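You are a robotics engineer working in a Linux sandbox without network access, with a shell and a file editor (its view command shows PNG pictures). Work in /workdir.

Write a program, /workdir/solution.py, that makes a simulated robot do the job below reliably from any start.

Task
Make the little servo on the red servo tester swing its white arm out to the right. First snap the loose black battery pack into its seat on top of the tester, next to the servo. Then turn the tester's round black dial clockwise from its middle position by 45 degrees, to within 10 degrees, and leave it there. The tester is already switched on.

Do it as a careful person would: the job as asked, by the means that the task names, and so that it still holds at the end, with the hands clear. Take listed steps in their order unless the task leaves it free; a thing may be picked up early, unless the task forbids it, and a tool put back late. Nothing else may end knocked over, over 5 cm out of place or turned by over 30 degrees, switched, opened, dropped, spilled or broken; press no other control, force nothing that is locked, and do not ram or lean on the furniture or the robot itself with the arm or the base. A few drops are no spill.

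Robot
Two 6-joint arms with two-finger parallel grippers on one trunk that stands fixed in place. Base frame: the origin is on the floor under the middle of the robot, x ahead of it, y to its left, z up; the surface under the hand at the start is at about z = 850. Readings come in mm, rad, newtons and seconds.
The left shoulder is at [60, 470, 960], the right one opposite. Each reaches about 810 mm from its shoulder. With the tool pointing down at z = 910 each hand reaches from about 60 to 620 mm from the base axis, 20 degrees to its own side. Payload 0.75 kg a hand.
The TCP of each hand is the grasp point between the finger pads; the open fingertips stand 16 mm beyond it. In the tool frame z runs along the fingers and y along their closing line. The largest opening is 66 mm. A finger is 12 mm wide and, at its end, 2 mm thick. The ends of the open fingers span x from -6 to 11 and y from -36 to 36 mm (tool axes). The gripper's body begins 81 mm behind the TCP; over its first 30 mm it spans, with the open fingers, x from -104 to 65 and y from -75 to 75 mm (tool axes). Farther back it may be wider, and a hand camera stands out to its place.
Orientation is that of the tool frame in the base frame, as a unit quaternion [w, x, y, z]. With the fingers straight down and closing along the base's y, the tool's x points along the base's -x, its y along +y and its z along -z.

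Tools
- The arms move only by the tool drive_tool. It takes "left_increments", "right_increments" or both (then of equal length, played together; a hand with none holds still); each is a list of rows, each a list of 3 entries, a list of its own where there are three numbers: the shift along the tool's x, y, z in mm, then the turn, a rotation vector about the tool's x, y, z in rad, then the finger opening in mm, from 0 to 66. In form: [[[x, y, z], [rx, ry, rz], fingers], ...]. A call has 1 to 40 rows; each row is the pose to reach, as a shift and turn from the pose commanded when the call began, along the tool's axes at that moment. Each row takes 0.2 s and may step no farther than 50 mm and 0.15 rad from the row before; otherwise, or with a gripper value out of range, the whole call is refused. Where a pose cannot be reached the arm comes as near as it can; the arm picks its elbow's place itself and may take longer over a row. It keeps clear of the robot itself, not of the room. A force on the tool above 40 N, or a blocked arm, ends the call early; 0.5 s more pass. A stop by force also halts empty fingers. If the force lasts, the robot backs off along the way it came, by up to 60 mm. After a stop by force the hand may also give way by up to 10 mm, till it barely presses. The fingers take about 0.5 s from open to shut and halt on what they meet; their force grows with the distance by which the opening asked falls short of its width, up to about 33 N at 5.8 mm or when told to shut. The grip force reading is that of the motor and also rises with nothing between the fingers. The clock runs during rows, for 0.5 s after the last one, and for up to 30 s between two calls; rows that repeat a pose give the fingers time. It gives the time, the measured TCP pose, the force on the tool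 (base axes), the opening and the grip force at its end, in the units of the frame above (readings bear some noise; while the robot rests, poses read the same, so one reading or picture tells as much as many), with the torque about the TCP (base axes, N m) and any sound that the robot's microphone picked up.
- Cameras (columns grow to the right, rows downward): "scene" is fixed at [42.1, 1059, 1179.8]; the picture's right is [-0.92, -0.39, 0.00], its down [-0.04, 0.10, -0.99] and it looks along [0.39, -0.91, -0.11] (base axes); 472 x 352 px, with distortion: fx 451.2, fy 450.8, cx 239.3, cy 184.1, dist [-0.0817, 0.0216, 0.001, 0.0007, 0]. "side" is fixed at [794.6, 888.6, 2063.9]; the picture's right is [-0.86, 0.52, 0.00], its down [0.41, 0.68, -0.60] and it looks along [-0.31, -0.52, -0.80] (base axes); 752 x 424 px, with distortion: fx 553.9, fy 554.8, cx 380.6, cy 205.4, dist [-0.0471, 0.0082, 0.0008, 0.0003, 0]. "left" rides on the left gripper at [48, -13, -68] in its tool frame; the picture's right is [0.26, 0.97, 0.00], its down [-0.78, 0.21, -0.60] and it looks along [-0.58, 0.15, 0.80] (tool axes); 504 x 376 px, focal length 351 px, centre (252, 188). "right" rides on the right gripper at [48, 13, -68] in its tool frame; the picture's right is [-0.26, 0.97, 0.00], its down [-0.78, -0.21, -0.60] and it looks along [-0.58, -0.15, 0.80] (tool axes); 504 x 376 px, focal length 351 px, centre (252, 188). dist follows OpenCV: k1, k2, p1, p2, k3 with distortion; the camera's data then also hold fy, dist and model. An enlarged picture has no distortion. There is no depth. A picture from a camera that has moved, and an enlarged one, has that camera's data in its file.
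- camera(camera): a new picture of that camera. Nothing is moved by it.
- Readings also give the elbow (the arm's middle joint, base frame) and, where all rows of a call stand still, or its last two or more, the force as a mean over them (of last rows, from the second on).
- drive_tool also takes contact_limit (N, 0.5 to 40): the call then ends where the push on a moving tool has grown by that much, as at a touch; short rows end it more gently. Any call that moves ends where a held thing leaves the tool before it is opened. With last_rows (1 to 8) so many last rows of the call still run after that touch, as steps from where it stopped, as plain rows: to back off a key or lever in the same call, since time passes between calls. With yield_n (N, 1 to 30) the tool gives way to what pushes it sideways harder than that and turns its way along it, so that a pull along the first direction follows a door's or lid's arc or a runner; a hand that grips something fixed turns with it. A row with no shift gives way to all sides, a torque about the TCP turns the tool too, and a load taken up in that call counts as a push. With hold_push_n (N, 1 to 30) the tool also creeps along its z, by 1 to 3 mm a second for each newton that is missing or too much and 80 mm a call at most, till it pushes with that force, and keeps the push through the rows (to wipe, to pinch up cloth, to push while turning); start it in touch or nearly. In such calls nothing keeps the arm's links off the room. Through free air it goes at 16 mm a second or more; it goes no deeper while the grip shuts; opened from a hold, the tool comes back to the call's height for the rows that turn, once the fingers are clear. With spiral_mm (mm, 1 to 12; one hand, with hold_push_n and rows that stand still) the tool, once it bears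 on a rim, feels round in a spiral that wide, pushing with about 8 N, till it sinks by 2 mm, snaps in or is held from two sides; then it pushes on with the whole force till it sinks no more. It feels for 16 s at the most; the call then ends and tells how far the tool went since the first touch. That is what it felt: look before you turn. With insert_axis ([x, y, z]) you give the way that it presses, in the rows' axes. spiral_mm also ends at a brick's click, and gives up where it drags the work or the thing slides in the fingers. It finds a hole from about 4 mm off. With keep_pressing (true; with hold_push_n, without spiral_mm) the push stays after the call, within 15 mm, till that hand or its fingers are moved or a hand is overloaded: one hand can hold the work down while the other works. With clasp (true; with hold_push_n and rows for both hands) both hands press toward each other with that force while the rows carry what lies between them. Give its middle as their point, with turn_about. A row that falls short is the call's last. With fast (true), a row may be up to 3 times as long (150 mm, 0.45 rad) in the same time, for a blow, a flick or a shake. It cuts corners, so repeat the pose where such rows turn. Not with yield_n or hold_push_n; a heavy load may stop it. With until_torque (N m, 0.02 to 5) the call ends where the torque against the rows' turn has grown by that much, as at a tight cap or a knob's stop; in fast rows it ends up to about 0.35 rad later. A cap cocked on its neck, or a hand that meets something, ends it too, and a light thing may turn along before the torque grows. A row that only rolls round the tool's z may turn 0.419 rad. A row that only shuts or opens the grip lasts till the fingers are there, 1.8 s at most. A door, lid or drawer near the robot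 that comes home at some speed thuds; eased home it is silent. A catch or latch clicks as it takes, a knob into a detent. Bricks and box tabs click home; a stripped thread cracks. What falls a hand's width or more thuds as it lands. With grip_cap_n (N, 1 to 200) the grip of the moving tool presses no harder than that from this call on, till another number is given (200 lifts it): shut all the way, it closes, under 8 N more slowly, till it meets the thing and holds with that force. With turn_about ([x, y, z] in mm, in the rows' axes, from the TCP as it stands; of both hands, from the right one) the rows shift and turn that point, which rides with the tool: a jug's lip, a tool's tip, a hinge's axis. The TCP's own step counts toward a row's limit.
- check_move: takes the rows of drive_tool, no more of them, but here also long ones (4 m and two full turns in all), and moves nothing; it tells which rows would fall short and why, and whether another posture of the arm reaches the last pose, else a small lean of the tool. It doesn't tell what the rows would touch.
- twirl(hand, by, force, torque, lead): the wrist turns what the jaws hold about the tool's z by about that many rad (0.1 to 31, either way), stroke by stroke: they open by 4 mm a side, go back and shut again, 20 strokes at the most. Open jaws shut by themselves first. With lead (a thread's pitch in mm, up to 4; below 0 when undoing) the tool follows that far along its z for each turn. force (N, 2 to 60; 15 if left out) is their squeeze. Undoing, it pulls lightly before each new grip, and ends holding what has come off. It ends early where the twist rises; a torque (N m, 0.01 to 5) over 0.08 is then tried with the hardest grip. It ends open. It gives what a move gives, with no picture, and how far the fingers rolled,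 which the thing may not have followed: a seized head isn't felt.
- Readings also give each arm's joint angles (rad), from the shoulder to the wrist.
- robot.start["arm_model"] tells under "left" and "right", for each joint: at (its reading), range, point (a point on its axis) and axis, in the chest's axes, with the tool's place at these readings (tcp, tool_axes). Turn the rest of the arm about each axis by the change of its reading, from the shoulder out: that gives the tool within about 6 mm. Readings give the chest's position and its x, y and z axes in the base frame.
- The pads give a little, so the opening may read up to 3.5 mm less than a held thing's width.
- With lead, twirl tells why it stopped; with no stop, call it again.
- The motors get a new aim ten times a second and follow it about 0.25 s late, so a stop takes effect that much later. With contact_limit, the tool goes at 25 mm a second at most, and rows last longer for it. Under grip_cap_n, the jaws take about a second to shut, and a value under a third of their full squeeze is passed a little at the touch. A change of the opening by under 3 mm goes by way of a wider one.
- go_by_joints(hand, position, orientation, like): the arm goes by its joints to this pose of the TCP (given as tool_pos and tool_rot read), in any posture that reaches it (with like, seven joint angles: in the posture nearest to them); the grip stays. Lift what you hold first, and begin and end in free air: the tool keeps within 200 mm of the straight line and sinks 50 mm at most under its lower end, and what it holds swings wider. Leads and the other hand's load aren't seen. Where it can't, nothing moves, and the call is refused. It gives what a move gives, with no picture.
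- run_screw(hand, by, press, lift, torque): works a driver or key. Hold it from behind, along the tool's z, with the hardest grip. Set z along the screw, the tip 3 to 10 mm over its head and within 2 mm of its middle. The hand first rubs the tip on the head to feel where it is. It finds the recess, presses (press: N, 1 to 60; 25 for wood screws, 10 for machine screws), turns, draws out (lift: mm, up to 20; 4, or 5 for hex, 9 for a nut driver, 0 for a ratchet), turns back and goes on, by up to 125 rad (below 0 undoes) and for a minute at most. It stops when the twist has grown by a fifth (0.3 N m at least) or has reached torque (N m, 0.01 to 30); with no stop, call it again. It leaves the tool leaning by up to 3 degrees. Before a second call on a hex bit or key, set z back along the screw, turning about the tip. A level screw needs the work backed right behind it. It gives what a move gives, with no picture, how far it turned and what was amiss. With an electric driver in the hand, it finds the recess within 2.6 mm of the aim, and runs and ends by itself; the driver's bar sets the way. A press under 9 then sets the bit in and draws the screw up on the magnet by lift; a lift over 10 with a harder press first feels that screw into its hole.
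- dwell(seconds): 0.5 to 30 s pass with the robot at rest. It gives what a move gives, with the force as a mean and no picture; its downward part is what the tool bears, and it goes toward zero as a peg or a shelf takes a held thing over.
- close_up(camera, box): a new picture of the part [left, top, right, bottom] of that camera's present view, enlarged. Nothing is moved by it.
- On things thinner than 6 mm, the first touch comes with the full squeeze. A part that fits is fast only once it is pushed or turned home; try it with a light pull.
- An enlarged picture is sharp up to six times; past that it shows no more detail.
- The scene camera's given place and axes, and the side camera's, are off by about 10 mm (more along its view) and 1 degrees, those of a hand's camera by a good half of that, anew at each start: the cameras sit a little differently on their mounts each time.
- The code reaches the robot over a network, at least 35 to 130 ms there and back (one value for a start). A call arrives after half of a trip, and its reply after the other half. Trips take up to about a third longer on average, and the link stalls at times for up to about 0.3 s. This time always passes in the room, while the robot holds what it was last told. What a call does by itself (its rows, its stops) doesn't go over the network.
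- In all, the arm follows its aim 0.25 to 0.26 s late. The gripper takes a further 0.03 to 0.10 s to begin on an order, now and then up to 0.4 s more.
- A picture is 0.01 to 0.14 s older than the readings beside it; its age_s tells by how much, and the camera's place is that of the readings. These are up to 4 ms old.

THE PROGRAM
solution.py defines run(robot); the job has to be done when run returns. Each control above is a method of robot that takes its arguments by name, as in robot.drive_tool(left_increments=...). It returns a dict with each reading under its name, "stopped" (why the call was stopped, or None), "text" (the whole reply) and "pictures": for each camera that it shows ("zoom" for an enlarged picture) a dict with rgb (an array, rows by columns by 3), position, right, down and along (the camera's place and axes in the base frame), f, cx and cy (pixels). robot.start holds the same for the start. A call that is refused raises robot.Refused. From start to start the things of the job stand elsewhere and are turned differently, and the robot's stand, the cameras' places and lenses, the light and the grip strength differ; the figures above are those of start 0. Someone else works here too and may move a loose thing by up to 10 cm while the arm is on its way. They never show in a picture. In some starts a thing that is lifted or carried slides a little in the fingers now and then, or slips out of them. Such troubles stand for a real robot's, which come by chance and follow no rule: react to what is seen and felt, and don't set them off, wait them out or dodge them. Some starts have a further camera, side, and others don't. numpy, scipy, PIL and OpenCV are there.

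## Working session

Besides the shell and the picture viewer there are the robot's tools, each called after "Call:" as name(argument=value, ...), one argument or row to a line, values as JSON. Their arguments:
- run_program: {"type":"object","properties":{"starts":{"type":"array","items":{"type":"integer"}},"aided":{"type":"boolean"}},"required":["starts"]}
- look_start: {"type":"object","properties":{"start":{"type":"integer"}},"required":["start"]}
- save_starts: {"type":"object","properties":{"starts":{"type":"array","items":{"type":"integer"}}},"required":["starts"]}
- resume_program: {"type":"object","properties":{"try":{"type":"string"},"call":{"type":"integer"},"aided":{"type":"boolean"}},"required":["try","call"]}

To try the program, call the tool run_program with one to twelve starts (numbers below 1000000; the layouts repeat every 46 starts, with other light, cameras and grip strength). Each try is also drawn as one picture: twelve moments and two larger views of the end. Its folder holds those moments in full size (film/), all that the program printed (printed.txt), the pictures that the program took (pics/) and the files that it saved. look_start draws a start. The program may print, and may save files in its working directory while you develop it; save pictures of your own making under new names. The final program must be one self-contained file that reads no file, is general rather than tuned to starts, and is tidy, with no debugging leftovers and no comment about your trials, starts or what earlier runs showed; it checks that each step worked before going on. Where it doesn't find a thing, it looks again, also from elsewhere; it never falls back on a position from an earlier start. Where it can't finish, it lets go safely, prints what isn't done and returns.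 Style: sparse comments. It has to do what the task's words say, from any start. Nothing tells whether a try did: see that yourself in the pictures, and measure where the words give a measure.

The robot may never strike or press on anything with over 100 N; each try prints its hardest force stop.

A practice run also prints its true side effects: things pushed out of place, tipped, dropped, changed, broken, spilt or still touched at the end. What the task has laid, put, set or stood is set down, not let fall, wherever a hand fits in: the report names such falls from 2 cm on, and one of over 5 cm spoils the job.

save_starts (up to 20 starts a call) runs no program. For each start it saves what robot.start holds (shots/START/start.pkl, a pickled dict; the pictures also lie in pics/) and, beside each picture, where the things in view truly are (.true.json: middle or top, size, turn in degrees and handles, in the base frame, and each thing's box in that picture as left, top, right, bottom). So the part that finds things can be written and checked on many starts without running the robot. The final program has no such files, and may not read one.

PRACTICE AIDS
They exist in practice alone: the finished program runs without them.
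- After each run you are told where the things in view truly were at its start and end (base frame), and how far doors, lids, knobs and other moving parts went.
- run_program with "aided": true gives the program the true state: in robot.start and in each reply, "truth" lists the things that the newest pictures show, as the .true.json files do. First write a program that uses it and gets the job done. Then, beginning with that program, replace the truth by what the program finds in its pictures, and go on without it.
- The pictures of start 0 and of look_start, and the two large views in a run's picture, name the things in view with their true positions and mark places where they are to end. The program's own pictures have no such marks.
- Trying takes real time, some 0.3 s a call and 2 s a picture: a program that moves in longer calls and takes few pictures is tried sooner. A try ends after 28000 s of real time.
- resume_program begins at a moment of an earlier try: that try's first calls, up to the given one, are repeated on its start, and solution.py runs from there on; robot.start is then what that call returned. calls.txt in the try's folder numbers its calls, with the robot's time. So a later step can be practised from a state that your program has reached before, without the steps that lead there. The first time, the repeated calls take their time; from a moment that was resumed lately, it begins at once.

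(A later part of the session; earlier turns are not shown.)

View /workdir/v/final10.png

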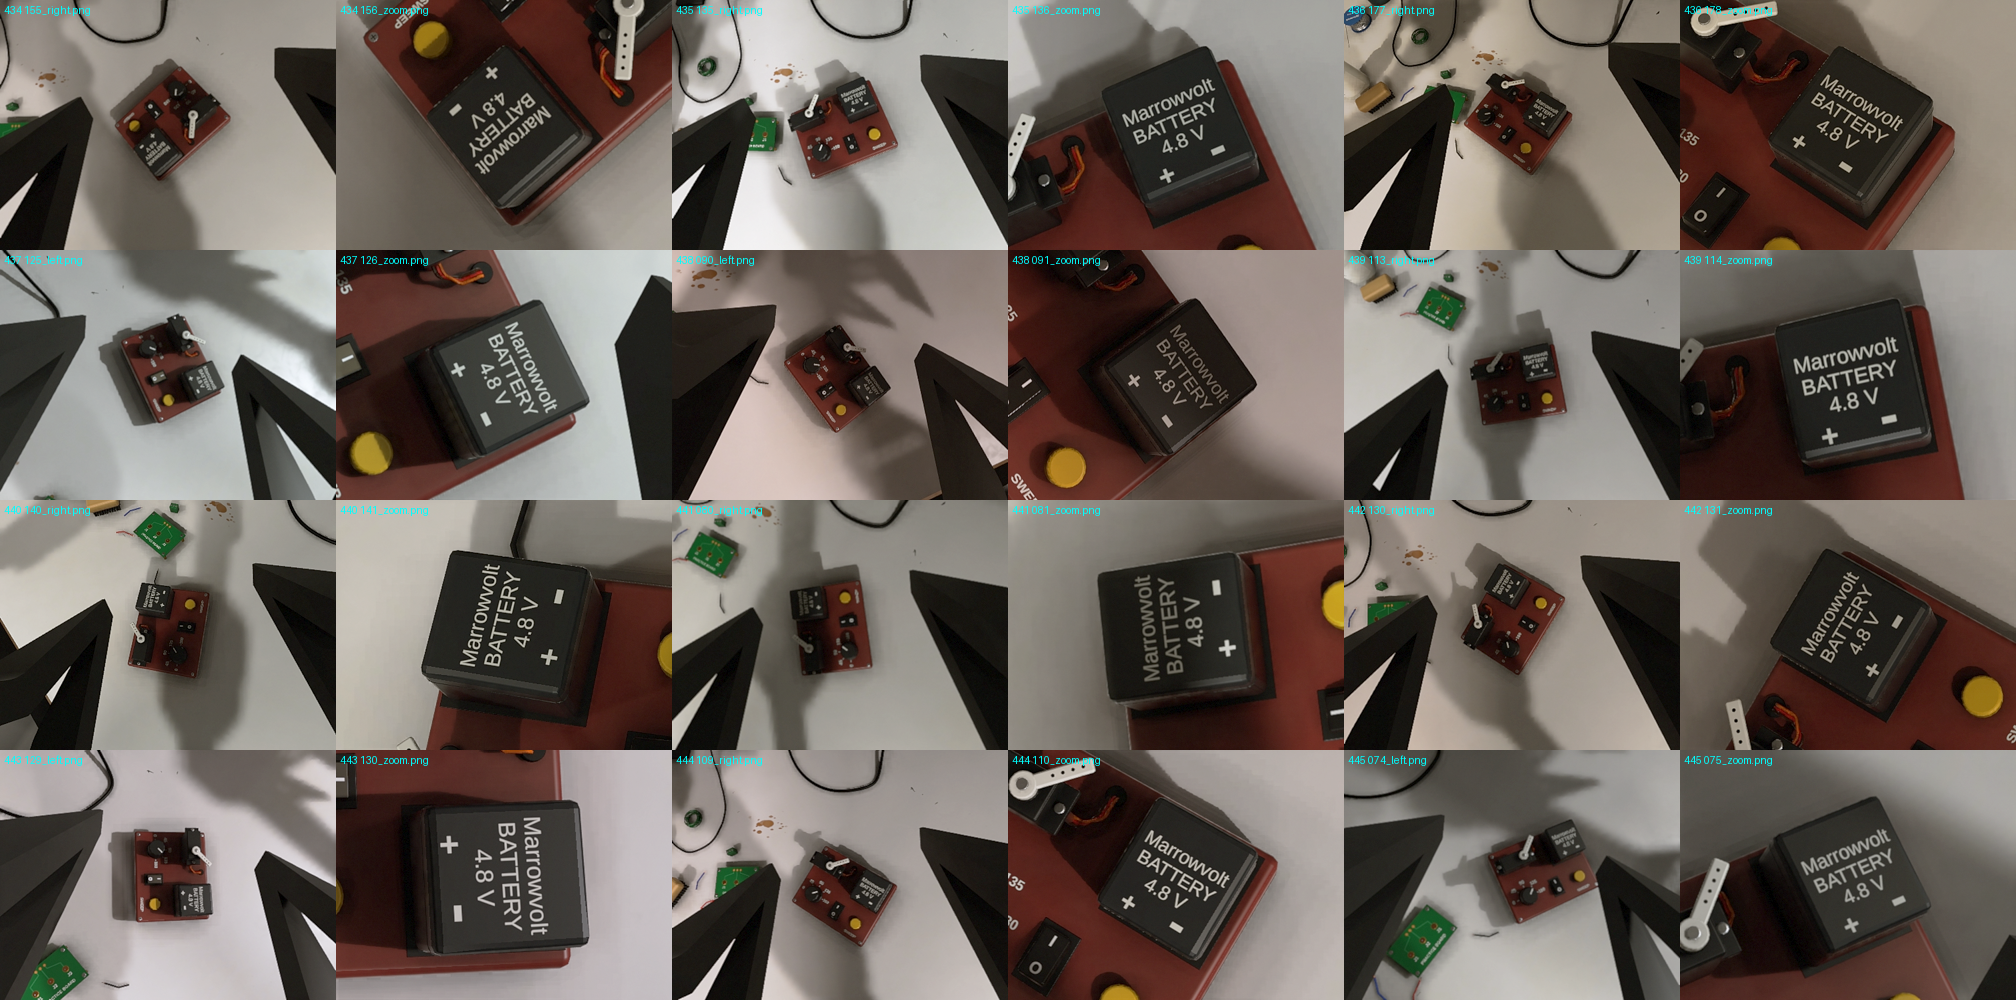

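```bash
cd /workdir && sed -n 1,560p solution.py
```

```text
"""Snap the battery pack onto the servo tester, then turn the tester's dial 45 degrees clockwise.

Poses are 4x4 matrices in mm. The tester's frame lies in the middle of its top face and the pack's in its
centre, both with the print upright. The readings are off by an amount that changes with the arm's posture,
so each thing is measured anew by the camera of the hand that is about to touch it.
"""
import itertools
import re
from contextlib import suppress
from functools import lru_cache, partial

import cv2
import numpy as np
from numpy import cos, degrees, inf, pi, radians, sin
from numpy.linalg import inv, norm
from scipy.spatial.transform import Rotation


class Trouble(Exception):
    pass


class OutOfReach(Trouble):
    pass


class NoPlan(Trouble):
    pass


# ---------------------------------------------------------------- geometry

def rotation(axis, angle):
    T = np.tile(np.eye(4), np.shape(angle) + (1, 1))
    i, j = (axis + 1) % 3, (axis + 2) % 3
    T[..., i, i] = T[..., j, j] = cos(angle)
    T[..., j, i], T[..., i, j] = sin(angle), -sin(angle)
    return T


rx, ry, rz = (partial(rotation, axis) for axis in range(3))


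def shift(x=0, y=0, z=0):
    p = np.stack(np.broadcast_arrays(x, y, z), -1)
    T = np.tile(np.eye(4), p.shape[:-1] + (1, 1))
    T[..., :3, 3] = p
    return T


def pose(R, p):
    T = shift(*p)
    T[:3, :3] = R
    return T


def apply(T, X):
    """Points X in the frame that T is given in; many poses give a set of points each."""
    offset = T[..., None, :3, 3] if T.ndim > 2 and np.ndim(X) > 1 else T[..., :3, 3]
    return np.asarray(X, float) @ np.swapaxes(T[..., :3, :3], -1, -2) + offset


def rotvec(T):
    return Rotation.from_matrix(T[:3, :3]).as_rotvec()


def moved(T, x):
    return T @ pose(Rotation.from_rotvec(x[:3]).as_matrix(), x[3:])


def between(A, B, shares):
    D = inv(A) @ B
    return np.array([moved(A, np.r_[rotvec(D), D[:3, 3]] * t) for t in shares])


def apart(A, B):
    return norm(A[:3, 3] - B[:3, 3]), norm(rotvec(inv(A) @ B))


def yaw(T):
    return np.arctan2(T[1, 0] - T[0, 1], T[0, 0] + T[1, 1])


def tilt(T):
    return np.arccos(np.clip(T[2, 2], -1, 1))


def slant_of(T):
    """The rotation vector that would bring T level."""
    return np.cross(T[:3, 2], [0, 0, 1]) / np.sinc(tilt(T) / pi)


def turn_about(pivot, vector):
    return moved(shift(*pivot), np.r_[vector, 0, 0, 0]) @ shift(*-pivot)


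def wrap(a):
    return (a + pi) % (2 * pi) - pi


def product(*ranges):
    return [a.ravel() for a in np.meshgrid(*ranges, indexing="ij")]


def grid(x0, x1, y0, y1, step, z=0.):
    return np.stack(np.meshgrid(np.arange(x0, x1 + 1e-6, step), np.arange(y0, y1 + 1e-6, step), [z]), -1)[:, :, 0]


def lattice(boxes, step):
    """Points that fill the boxes (x0, x1, y0, y1, z0, z1)."""
    return np.vstack([np.transpose(product(*[np.linspace(a, b, int((b - a) / step) + 2) for a, b in box]))
                      for box in np.reshape(boxes, (-1, 3, 2))])


def distance(X, T, boxes):
    """From the points X to the nearest box of a thing at T; negative inside."""
    X = apply(inv(T), X)
    gaps = [np.maximum(box[:, 0] - X, X - box[:, 1]) for box in np.reshape(boxes, (-1, 3, 2))]
    return np.min([norm(np.maximum(g, 0), axis=-1) + np.minimum(g.max(-1), 0) for g in gaps], 0)


# ---------------------------------------------------------------- kinematics

SIDE = {"left": -1, "right": 1}
SHOULDER = {"left": np.array([60, 470, 960.]), "right": np.array([60, -470, 960.])}
UPPER, UPPER_BEND, FORE, TOOL = np.hypot(59.55, 300), np.arctan2(59.55, 300), 300., 200.
REACH = 602.
LOW = np.array([-3., -1.7, .3, -2.6, .2, -3.035])
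HIGH = np.array([3., 1.19, 3., 2.6, 2.15, 3.035])


def forward(hand, q):
    s, q = SIDE[hand], np.moveaxis(q, -1, 0)
    elbow = shift(*SHOULDER[hand]) @ rz(s * q[0]) @ ry(q[1] + UPPER_BEND) @ shift(z=UPPER)
    wrist = elbow @ ry(q[2] - UPPER_BEND - pi / 2) @ shift(FORE)
    return wrist @ rx(s * q[3]) @ ry(q[4]) @ rx(s * q[5]) @ ry(pi / 2) @ shift(z=TOOL)


def wrist_offset(hand, T):
    return apply(T, [0, 0, -TOOL]) - SHOULDER[hand]


def joints(hand, T):
    x, y, z = np.moveaxis(wrist_offset(hand, T), -1, 0)
    c = np.clip((x * x + y * y + z * z - UPPER ** 2 - FORE ** 2) / (2 * UPPER * FORE), -1, 1)
    bend, waist, s = np.arccos(c), np.arctan2(y, x), SIDE[hand]
    upper = np.arctan2(np.hypot(x, y), z) - np.arctan2(FORE * sin(bend), UPPER + FORE * c)
    M = ry(pi / 2 - upper - bend) @ rz(-waist) @ T @ ry(-pi / 2)
    return np.stack([s * waist, upper - UPPER_BEND, bend + UPPER_BEND, s * np.arctan2(M[..., 1, 0], -M[..., 2, 0]),
                     np.arccos(np.clip(M[..., 0, 0], -1, 1)), s * np.arctan2(M[..., 0, 1], M[..., 0, 2])], -1)


def spare_reach(hand, T):
    return REACH - norm(wrist_offset(hand, T), axis=-1)


def reachable(hand, T):
    """Apart from the narrow gap in the last joint's range."""
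    q = joints(hand, T)
    return (spare_reach(hand, T) > 0) & ((q > LOW) & (q < HIGH))[..., :5].all(-1)


def leaning(heading, lean):
    """Tool whose fingers lean from straight down toward heading, on the side that its camera is on."""
    return rz(heading) @ ry(-lean) @ rx(pi)


# ---------------------------------------------------------------- shapes

TABLE, TESTER_TOP = 850., 880.
PACK_BOX = (-22, 22, -24, 24, -15, 15)
FLAT_BOX, STANDING_BOX = (-23, 23, -23, 23, -15, 15), (-15, 15, -23, 23, -23, 23)
SEATED = shift(38, 26, 15)
DIAL_AT, DIAL_TOP, HORN_AT = np.array([-38., -24, 0]), 18., np.array([-28., 26, 42])
CASE = [(-68, 68, -55, 55, -30, 0)]
SERVO = [(-58, -18, 16, 36, 0, 37), (-65, -11, 16, 36, 23, 29)]
# The horn is given room to spare, since only the servo may move it.
HORN, SWUNG_HORN = [(-36, -20, 22, 54, 38, 45), (-32, -24, 18, 57, 38, 45)], [(-24, -2, 27, 56, 38, 45)]
DIAL = [(-50, -26, -36, -12, 0, 18)]
SWITCH, BUTTON, SEAT = [(-3, 15, -42, -14, 0, 8)], [(34, 50, -36, -20, 0, 7)], [(14, 62, 0, 52, 0, 1)]
TESTER_BOXES = CASE + SERVO + HORN + DIAL + SWITCH + BUTTON

OPEN = 66.
CAMERA_AT = {"left": np.array([47.6, -12.7, -68.1]), "right": np.array([47.6, 12.7, -68.1])}
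CAMERA_ALONG = {"left": np.array([-.577, .153, .802]), "right": np.array([-.577, -.153, .802])}
FINGER_LEVELS = np.array([16, 10, 3, -5, -14, -24, -35, -47, -60, -75])
FINGER_SECTIONS = np.transpose([np.interp(-FINGER_LEVELS, [-16, 47, 60], size)
                                for size in ([-2, -27, -24], [9, 28, 24], [2.5, 27, 32])] + [FINGER_LEVELS])
GRIPPER_BODY = [(-28, 28, -75, 75, -110, -75), (-35, 30, -35, 35, -220, -110), (44, 63, -24, 24, -95, -70),
                (-104, -92, -28, 28, -100, -83), (-114, -75, -28, 28, -135, -103), (-75, -35, -28, 28, -135, -105)]


def finger_boxes(width):
    return [(x0, x1, *sorted((s * width / 2, s * (width / 2 + thick))), z0, z1)
            for (x0, x1, thick, z0), z1 in zip(FINGER_SECTIONS[1:], FINGER_LEVELS) for s in (-1, 1)]


@lru_cache
def gripper_points(width):
    fingers = [(x, s * (width / 2 + y), z) for x0, x1, thick, z in FINGER_SECTIONS
               for x in np.linspace(x0, x1, 3) for y in (0, thick) for s in (-1, 1)]
    return np.vstack([fingers, lattice(GRIPPER_BODY[:2], 38), lattice(GRIPPER_BODY[2:], 28)])


# ---------------------------------------------------------------- pictures

class View:
    """A picture, the pose of its camera and what may hide things in it, as (pose, boxes)."""

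    def __init__(self, picture, at, blockers):
        self.at, self.blockers = at, list(blockers)
        self.focal, self.centre = picture["f"], np.array([picture["cx"], picture["cy"]]) - .5
        self.rgb = balanced(np.asarray(picture["rgb"], np.float32))
        self.size = np.array(self.rgb.shape[1::-1])
        r, g, b = self.rgb.transpose(2, 0, 1).copy()
        self.layers = {"red": r, "green": g, "redness": r - (g + b) / 2, "yellowness": g - b}

    def move(self, C):
        self.at, self.blockers = C @ self.at, [(C @ at, boxes) for at, boxes in self.blockers]

    def project(self, X, T=np.eye(4)):
        Y = apply(inv(self.at) @ T, X)
        return Y[..., :2] / np.maximum(Y[..., 2:], 1) * self.focal + self.centre

    def shows(self, X, T=np.eye(4), border=2, also=()):
        uv, X = self.project(X, T), apply(T, X)
        ok = ((uv > border) & (uv < self.size - 1 - border)).all(-1)
        for at, boxes in [*self.blockers, *also]:
            ok[ok] = ~hidden(apply(inv(at), X[ok]), apply(inv(at), self.at[:3, 3]), boxes)
        return ok


def balanced(rgb):
    """The picture without its colour cast, which shows in the light and nearly grey parts."""
    pixels = rgb[::3, ::3].reshape(-1, 3) + 1
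    pixels = pixels[(pixels.max(1) < 250) & (pixels.min(1) > .55 * pixels.max(1))]
    if len(pixels) < 100:
        return rgb
    pixels = pixels[pixels[:, 1] >= np.percentile(pixels[:, 1], 60)]
    return rgb / np.median(pixels / pixels[:, 1:2], 0)


def camera_pose(picture, position):
    u, _, v = np.linalg.svd(np.c_[picture["right"], picture["down"], picture["along"]])
    return pose(u @ v, position)


def sample(image, uv):
    flat = np.clip(uv, -9, 9000).astype(np.float32).reshape(len(uv), -1, 2)
    out = cv2.remap(image, flat, None, cv2.INTER_LINEAR, borderMode=cv2.BORDER_REPLICATE)
    return out.reshape(uv.shape[:-1] + image.shape[2:])


def blur(image, sigma):
    return cv2.GaussianBlur(np.asarray(image, np.float32), None, sigma)


def hidden(X, eye, boxes):
    """Points whose line of sight passes through one of the boxes."""
    out = np.zeros(X.shape[:-1], bool)
    ray = eye - X + 1e-9
    for box in np.reshape(boxes, (-1, 3, 2)):
        a, b = (box[:, 0] - X) / ray, (box[:, 1] - X) / ray
        enter, leave = np.minimum(a, b).max(-1), np.maximum(a, b).min(-1)
        out |= (np.maximum(enter, 0) < leave) & (enter < 1)
    return out


def rectangle(x0, x1, y0, y1, step):
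    """Points along its sides, away from the corners, and their outward normals."""
    corners = np.array([[x0, y0], [x1, y0], [x1, y1], [x0, y1], [x0, y0]], float)
    points, normals = [], []
    for a, b in zip(corners, corners[1:]):
        length = norm(b - a)
        n = max(1, int(.75 * length / step))
        points += [(a + b) / 2 + (b - a) / length * step * (k - (n - 1) / 2) for k in range(n)]
        normals += [np.array([b[1] - a[1], a[0] - b[0]]) / length] * n
    return np.array(points), np.array(normals)


def circle(x, y, r, step=1.5):
    a = np.linspace(0, 2 * pi, max(8, int(2 * pi * r / step)), endpoint=False)
    normals = np.c_[cos(a), sin(a)]
    return normals * r + [x, y], normals


class Outlines:
    """Edges of upright parts: (kind, outline, [(height, inset), ...], farthest search in mm)."""

    def __init__(self, parts, solids):
        rings = max(len(part[2]) for part in parts)
        self.points = np.vstack([
            np.stack([np.c_[p - n * inset, np.full(len(p), z)] for z, inset in (profile * rings)[:rings]], 1)
            for _, (p, n), profile, _ in parts])
        self.normals = np.vstack([np.c_[n, np.zeros(len(n))] for _, (_, n), _, _ in parts])
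        self.kinds = np.array([kind for kind, (p, _), _, _ in parts for _ in p])
        self.limits = np.array([limit for _, (p, _), _, limit in parts for _ in p])
        self.solids = solids


EDGE_KINDS = {"dark": ("red", -1, .25), "light": ("green", 1, .2), "red": ("redness", 1, .45),
              "yellow": ("yellowness", 1, .35)}


def find_edges(model, view, T, reach):
    """For each visible edge point: the point, its normal in the picture, the edge's place along it, found."""
    eye = apply(inv(T), view.at[:3, 3])
    along = np.cross([0, 0, 1], model.normals)
    outward = np.cross(along, model.points[:, 0] - eye)
    outward *= np.sign((outward * model.normals).sum(1, keepdims=True))
    X = model.points[np.arange(len(along)), np.einsum("nkj,nj->nk", model.points, outward).argmax(1)]
    seen = view.shows(X, T, 6, [(T, model.solids)])
    if seen.sum() < 6:
        return None
    X, along, kinds, limits = X[seen], along[seen], model.kinds[seen], model.limits[seen]
    uv = view.project(X, T)
    along = view.project(X + along, T) - uv
    normal = np.c_[along[:, 1], -along[:, 0]] / norm(along, axis=1, keepdims=True)
    scale = ((view.project(X + model.normals[seen], T) - uv) * normal).sum(1)
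    normal *= np.sign(scale)[:, None]
    s = np.arange(-np.ceil(reach) - 3, np.ceil(reach) + 3.1, .5)
    lines = (uv[:, None, None] + normal[:, None, None] * s[:, None]
             + along[:, None, None] * np.linspace(-.45, .45, 4)[:, None, None])
    s = s[4:-4]
    offset, found = np.zeros(len(X)), np.zeros(len(X), bool)
    for kind in set(kinds):
        layer, sign, contrast = EDGE_KINDS[kind]
        mine = kinds == kind
        profile = cv2.GaussianBlur(sample(view.layers[layer], lines[mine]).mean(1) * sign, (7, 1), 1.2)
        slope, inner, outer = (profile[:, :-2] - profile[:, 2:])[:, 3:-3], profile[:, :-8], profile[:, 8:]
        step = (inner - outer) / (abs(inner) + abs(outer) + 4)
        limit = np.clip(limits[mine] * abs(scale[mine]), 1.5, reach)[:, None]
        peak = np.pad((slope[:, 1:-1] >= slope[:, :-2]) & (slope[:, 1:-1] > slope[:, 2:]), ((0, 0), (1, 1)))
        peak &= (abs(s) <= limit) & (step > .6 * contrast) & (inner - outer > 3)
        score = peak * np.minimum(step, 2 * contrast) * (1 - .4 * (s / limit) ** 2)
        row, k = np.arange(len(score)), np.clip(score.argmax(1), 1, len(s) - 2)
        a, b, c = slope[row, k - 1], slope[row, k], slope[row, k + 1]
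        offset[mine] = s[k] + .25 * np.clip((a - c) / np.minimum(a - 2 * b + c, -1e-6), -1, 1)
        found[mine] = score[row, k] > 0
    return X, normal, (uv * normal).sum(1) + offset, found


def fit_edges(model, view, guess, reaches, trust=(0,) * 6):
    """Pose that lays the model's edges on the picture's, and for each edge point in view whether it fits."""
    T, nudges = guess, np.diag([1e-4] * 3 + [1e-2] * 3)
    for reach in reaches:
        if (edges := find_edges(model, view, T, reach)) is None:
            return guess, np.zeros(1, bool)
        X, normal, at, found = edges

        def misses(T):
            return (view.project(X, T) * normal).sum(1) - at

        for share in (.5, .35, .25):
            r, D = misses(T), inv(guess) @ T
            J = np.stack([(misses(moved(T, d)) - r) / d.sum() for d in nudges], 1)
            w = found / (1 + (r / max(reach * share, .4)) ** 2) ** 2
            damping = np.diag(np.add([30 * reach ** 2] * 3 + [.01] * 3, trust))
            pull = J.T @ (w * r) + trust * np.r_[rotvec(D), D[:3, 3]]
            T = moved(T, -np.linalg.solve(J.T @ (J * w[:, None]) + damping, pull))
    return T, found & (abs(misses(T)) < .8)


# ---------------------------------------------------------------- seeing the tester

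CELL = 4.
GROUND = grid(240, 860, -640, 640, CELL, TABLE)
FLAT = [(0, 0)]
SEAT_PARTS = [("dark", rectangle(14, 62, 0, 52, 2), FLAT, 99),
              ("light", rectangle(45.3, 50.7, 15.7, 18.3, 1.2), FLAT, 3),
              ("light", rectangle(25, 31, 14.7, 16.05, 2.2), FLAT, 2),
              ("light", rectangle(27.3, 28.7, 12.4, 18.4, 2.2), FLAT, 2),
              *[("yellow", circle(x, 26, 4.45), [(0, 0), (.5, 0)], 3) for x in (28, 48)]]
OTHER_PARTS = [("dark", rectangle(-3, 15, -42, -14, 2), FLAT, 99),
               ("dark", circle(*DIAL_AT[:2], 13.5, 2), [(0, 0), (2, 0), (DIAL_TOP, 2.2)], 99),
               ("dark", circle(-3.6, 44, 4.6, 2.5), FLAT, 99),
               ("red", rectangle(-67.6, 67.6, -54.7, 54.7, 4), [(-24.3, 0), (-3.5, 0), (0, 3.5)], 99),
               ("yellow", circle(42, -28, 7.8), [(0, 0), (5.6, 0), (6.6, 1)], 99),
               ("light", circle(*HORN_AT[:2], 5.5), [(39.3, 0), (42.3, 0)], 4),
               *[("light", circle(x, y, 2.1), [(.3, 0)], 3) for x, y in ((-62, -49), (62, -49), (-62, 49))]]
SOLIDS = [(-58, -18, 16, 36, 0, 36), (-65, -11, 16, 36, 24, 28), (-46, -30, -32, -16, 0, 17), (1, 11, -38, -18, 0, 6)]
BARE_TESTER = Outlines(SEAT_PARTS + OTHER_PARTS, SOLIDS)
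LOADED_TESTER = Outlines(OTHER_PARTS, SOLIDS + [(15, 61, 1, 51, 0, 30)])


@lru_cache
def tester_pattern(turn):
    X = apply(rz(-turn), grid(-104, 104, -104, 104, CELL))
    outside, dark = distance(X, np.eye(4), CASE), distance(X, np.eye(4), SEAT + SERVO + DIAL + SWITCH) <= 0
    return np.where(outside > 0, -outside / 25 * (outside < 20), np.where(dark, -1.5, 1)).astype(np.float32)


def redness(view, X, T=np.eye(4)):
    r, g, _ = np.moveaxis(sample(view.rgb, view.project(X, T)), -1, 0)
    return np.clip(((r - g) / (r + g + 10) - .25) * 8, -1, 1)


def search_tester(view, model, near=None):
    """The tester's pose, anywhere in the view or close to the pose near; or None."""
    X = GROUND + [0, 0, TESTER_TOP - TABLE]
    red = view.shows(X) * redness(view, X)
    turns = radians(np.arange(0, 360, 7.5))
    scores = np.array([cv2.filter2D(red, -1, tester_pattern(turn), borderType=cv2.BORDER_CONSTANT) for turn in turns])
    scores = (scores * (blur(red > 0, 8) > .2)).reshape(len(turns), -1)
    X, best = X.reshape(-1, 3), scores.max(1)
    if near is None:
        peaks = [k for k in np.argsort(-best) if best[k] >= max(best[k - 1], best[k + 1 - len(best)], 1)]
        guesses = [shift(*X[scores[k].argmax()]) @ rz(turns[k]) for k in peaks[:5]]
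    else:
        scores = np.where(norm(X - near[:3, 3], axis=1) < 45, scores, -inf)
        guesses = [near] + [shift(*X[scores[k].argmax()]) @ rz(turns[k])
                            for k in np.argsort(abs(wrap(turns - yaw(near))))[:3]]
    if not guesses:
        return None
    T, _ = max((fit_edges(model, view, T, (16, 12, 9, 6, 4, 2, 2)) for T in guesses),
               key=lambda fit: fit[1].mean() * fit[1].sum())
    T, fits = fit_edges(model, view, T, (6, 4, 2, 2))
    sure = fits.mean() > .42 and fits.sum() > 60 or near is not None and fits.mean() > .55 and fits.sum() > 25
    return T if sure and tilt(T) < .33 else None


def red_case_at(view, tester):
    """Whether the picture is red where the case's top should show, and not red around it."""
    X, here = grid(-130, 130, -130, 130, 4).reshape(-1, 3), np.eye(4)
    parts = SEAT + SERVO + DIAL + SWITCH + BUTTON
    top = X[(distance(X - [0, 0, 10], here, CASE) < -5) & (distance(X, here, parts) > 5)]
    for points, hiding, wanted in ((top, SOLIDS, (.5, 1)), (X - [0, 0, 30], [(-76, 76, -63, 63, -30, 0)], (0, .08))):
        seen = view.shows(points, tester, also=[(tester, hiding)])
        if seen.sum() > 10 and not wanted[0] <= np.mean(redness(view, points, tester)[seen] > 0) <= wanted[1]:
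            return False
    return True


def refit_tester(view, model, tester):
    """The tester's pose, checked against a view that shows little of it; None where it has gone."""
    guesses = tester @ shift([0, 4, -4, 0, 0], [0, 0, 0, 4, -4])
    T, fits = max((fit_edges(model, view, T, (9, 6, 4, 2, 2), (1e6, 1e6, 2e4, 3, 3, 100)) for T in guesses),
                  key=lambda fit: fit[1].sum())
    if fits.mean() > .4:
        return T if fits.sum() > 20 and apart(T @ SEATED, tester @ SEATED)[0] > 4.5 else tester
    return tester if (fits.mean() > .25 or len(fits) <= 25) and red_case_at(view, tester) else None


def seat_is_bare(view, tester):
    r, g, b = sample(view.rgb, view.project(grid(23, 53, 21, 31, 1), tester)).T
    return np.mean((g > 1.5 * b + 3) & (g > .5 * r)) > .04


def read_dial(view, tester):
    """Clockwise angle of the dial's white mark from the middle position, or None."""
    angles, step = radians(np.arange(-120, 120)), .2
    X = apply(rz(-angles), grid(-3.6, 3.6, 3.2, 8.8, step).reshape(-1, 3)).reshape(len(angles), -1, 37, 3)
    top = tester @ shift(*DIAL_AT[:2], DIAL_TOP)
    light = np.log(sample(view.layers["green"], view.project(X, top)) + 5)
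    ridge = light[..., 7:-7] - np.maximum(light[..., :-14], light[..., 14:])
    ridge = np.minimum(ridge[..., :-2], np.minimum(ridge[..., 1:-1], ridge[..., 2:]))
    score = (ridge.mean(1) + np.percentile(ridge, 20, axis=1)).max(1) / 2
    if score.max() < .25 or not view.shows(X[score.argmax(), :, 18], top).all():
        return None
    return np.average(angles, weights=np.maximum(score - .85 * score.max(), 0))


def bare_ground(view, things):
    """For each cell of the table: 1 where it is bare, -1 where something lies, 0 where it isn't seen."""
    light, unit = np.log(view.rgb + 8), view.focal / (view.at[2, 3] - TABLE)
    kernel = np.ones((int(4 * unit) * 2 + 1,) * 2, np.uint8)
    green = blur(light[..., 1], .7)
    thin = np.maximum(*(cv2.morphologyEx(green, op, kernel) for op in (cv2.MORPH_BLACKHAT, cv2.MORPH_TOPHAT)))
    hue = blur(light[..., ::2] - light[..., 1:2], 1)
    uv, seen = view.project(GROUND), view.shows(GROUND, border=6, also=things)
    seen = cv2.erode(seen.astype(np.uint8), np.ones((5, 5))) > 0
    if not seen.any():
        return seen * 0
    hue = norm(hue - np.median(sample(hue, uv)[seen], 0), axis=-1)
    odd = (thin > .3) | (hue > .4) | (green < np.percentile(sample(green, uv)[seen], 75) - 1.5)
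    return seen * np.where(sample(cv2.dilate(np.float32(odd), np.ones((3, 3))), uv) > .5, -1, 1)


# ---------------------------------------------------------------- seeing the pack

LETTER_STROKES = [
    (-16.49, 5.62, -16.27, 10.29, -14.33, 5.68, -12.32, 10.27, -12.19, 5.57), (-10.59, 8.48, -9.65, 9.12, -8.44, 8.77,
    -7.99, 5.33), (-8.64, 7.49, -10.5, 7.27, -10.85, 5.91, -9.77, 5.32, -8.31, 6.2), (-6.53, 8.86, -6.57, 5.5),
    (-6.58, 8.44, -5.4, 8.97), (-4.18, 8.83, -4.2, 5.53), (-4.2, 8.46, -3.04, 8.96), (-0.91, 8.99, -1.84, 8.31, -1.87,
    6.08, -0.68, 5.24, 0.73, 5.92, 0.76, 8.33, -0.22, 9.01), (1.7, 8.85, 2.75, 5.31, 3.99, 8.9, 5.15, 5.31, 6.26,
    8.82), (6.94, 8.82, 8.31, 5.24, 9.73, 8.8), (11.85, 8.92, 10.85, 8.26, 10.78, 6.05, 11.94, 5.15, 13.37, 5.78,
    13.48, 8.12, 12.61, 8.88), (14.99, 10.12, 14.97, 5.38), (16.67, 9.56, 16.59, 5.49, 17.31, 5.24), (16.18, 8.75,
    17.29, 8.77), (-15.14, -0.04, -12.68, -0.09, -12.12, 1.28, -12.75, 2.02, -15.08, 2.12, -15.09, -2.37, -12.47,
    -2.27, -11.82, -1.26, -12.76, 0.14), (-10.79, -2.4, -8.78, 2.31, -6.84, -2.43), (-10.05, -0.9, -7.71, -0.91),
    (-6.61, 2.03, 1.38, 1.97), (-4.86, 2.07, -4.87, -2.45), (-0.38, 1.99, -0.41, -2.49), (5.85, 1.95, 2.72, 1.97, 2.7,
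    -2.47, 5.98, -2.5), (2.64, -0.19, 5.62, -0.21), (7.41, -2.54, 7.42, 1.96, 10.23, 1.85, 10.96, 0.89, 10.37, -0.36,
    7.48, -0.53), (9.4, -0.44, 10.85, -2.6), (12.21, 1.97, 13.95, -0.73, 15.72, 1.94), (13.94, -0.54, 13.94, -2.59),
    (-5.42, -10.29, -5.45, -5.64, -7.87, -9.19, -4.7, -9.27), (-3.28, -9.97, -3.32, -10.35), (-0.92, -8.06, -1.66,
    -6.72, -0.93, -5.72, 0.54, -5.81, 1.08, -6.95, 0.51, -7.69, -1.69, -8.55, -1.38, -10.3, 0.53, -10.43, 1.2, -9.18,
    0.36, -7.81), (4.22, -5.85, 6.16, -10.55, 8.14, -5.88)]
SIGN_BOXES = [(-10, -18.23, 2.61, .64), (-10, -18.23, .64, 2.61), (10, -16.99, 2.37, 1.16)]
LABEL_STEP = .25
LABEL_GRID = grid(-19, 19, -22.5, 13, LABEL_STEP, PACK_BOX[5])


def draw_label(X):
    """The white print on the pack's top, 0 to 1, at the points X."""
    xy = X[..., :2]
    gap = np.min([(abs(xy - box[:2]) - box[2:]).max(-1) for box in SIGN_BOXES], 0)
    for stroke in LETTER_STROKES:
        corners = np.reshape(stroke, (-1, 2))
        for a, b in zip(corners, corners[1:]):
            t = np.clip((xy - a) @ (b - a) / ((b - a) @ (b - a)), 0, 1)
            gap = np.minimum(gap, norm(xy - a - t[..., None] * (b - a), axis=-1) - .4)
    return np.clip(.5 - gap / .3, 0, 1).astype(np.float32)


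LABEL = draw_label(LABEL_GRID)


def contrast_of(image, sigma, step=LABEL_STEP):
    a = blur(image, sigma / step)
    a = a - blur(a, 2.5 / step)
    return a / np.sqrt(blur(a * a, 4 / step) + .02 * (a * a).mean() + 1e-9)


def fit_label(view, T):
    """Pose that lays the pack's print on the picture, and how well the two agree, up to 1."""
    X = LABEL_GRID
    for sigma in (1.2, 1, .8, .6, .5, .4, .3, .3, .3):
        seen = view.shows(X[::4, ::4], T).repeat(4, 0).repeat(4, 1)[:X.shape[0], :X.shape[1]]
        if seen.mean() < .4:
            return T, 0
        have, want = contrast_of(sample(view.layers["green"], view.project(X, T)), sigma), contrast_of(LABEL, sigma)
        gy, gx = np.gradient((have + want) / 2, LABEL_STEP)
        ray = X - apply(inv(T), view.at[:3, 3])
        g = np.stack([gx, gy, -(gx * ray[..., 0] + gy * ray[..., 1]) / ray[..., 2]], -1)
        J, r = np.concatenate([np.cross(X - [0, 0, PACK_BOX[5]], g), g], -1)[seen], (have - want)[seen]
        w = 1 / (1 + blur((have - want) ** 2, 8)[seen] / .5)
        damping = np.diag([1e5 * sigma ** 4] * 3 + [1] * 3)
        x = -np.linalg.solve(J.T @ (J * w[:, None]) + damping, J.T @ (w * r))
        T = moved(T @ shift(z=PACK_BOX[5]), x) @ shift(z=-PACK_BOX[5])
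    return T, np.corrcoef(have[seen], want[seen])[0, 1]


def search_label(view, poses, radius):
    """The pack within radius of one of the poses, or None."""
    want = contrast_of(cv2.resize(blur(LABEL, 2), (39, 36), interpolation=cv2.INTER_AREA), .6, 1)
    X = grid(-19 - radius, 19 + radius, -22.25 - radius, 12.75 + radius, 1, PACK_BOX[5])
    poses = np.reshape(poses, (-1, 4, 4))
    image = blur(view.layers["green"], .4 * view.focal / apart(view.at, poses[0])[0])
    guesses = []
    for T in poses:
        score = cv2.matchTemplate(contrast_of(sample(image, view.project(X, T)), .6, 1), want, cv2.TM_CCOEFF_NORMED)
        _, best, _, (x, y) = cv2.minMaxLoc(score)
        guesses.append((best, T @ shift(x - radius, y - radius)))
    for _, T in sorted(guesses, key=lambda guess: -guess[0])[:3]:
        T, match = fit_label(view, T)
        if match > .7:
            return T
    return None


def variants(view, T, lifts, turns):
    """The pose T, nearer to the camera by each of the lifts and turned by each of the turns in degrees."""
```

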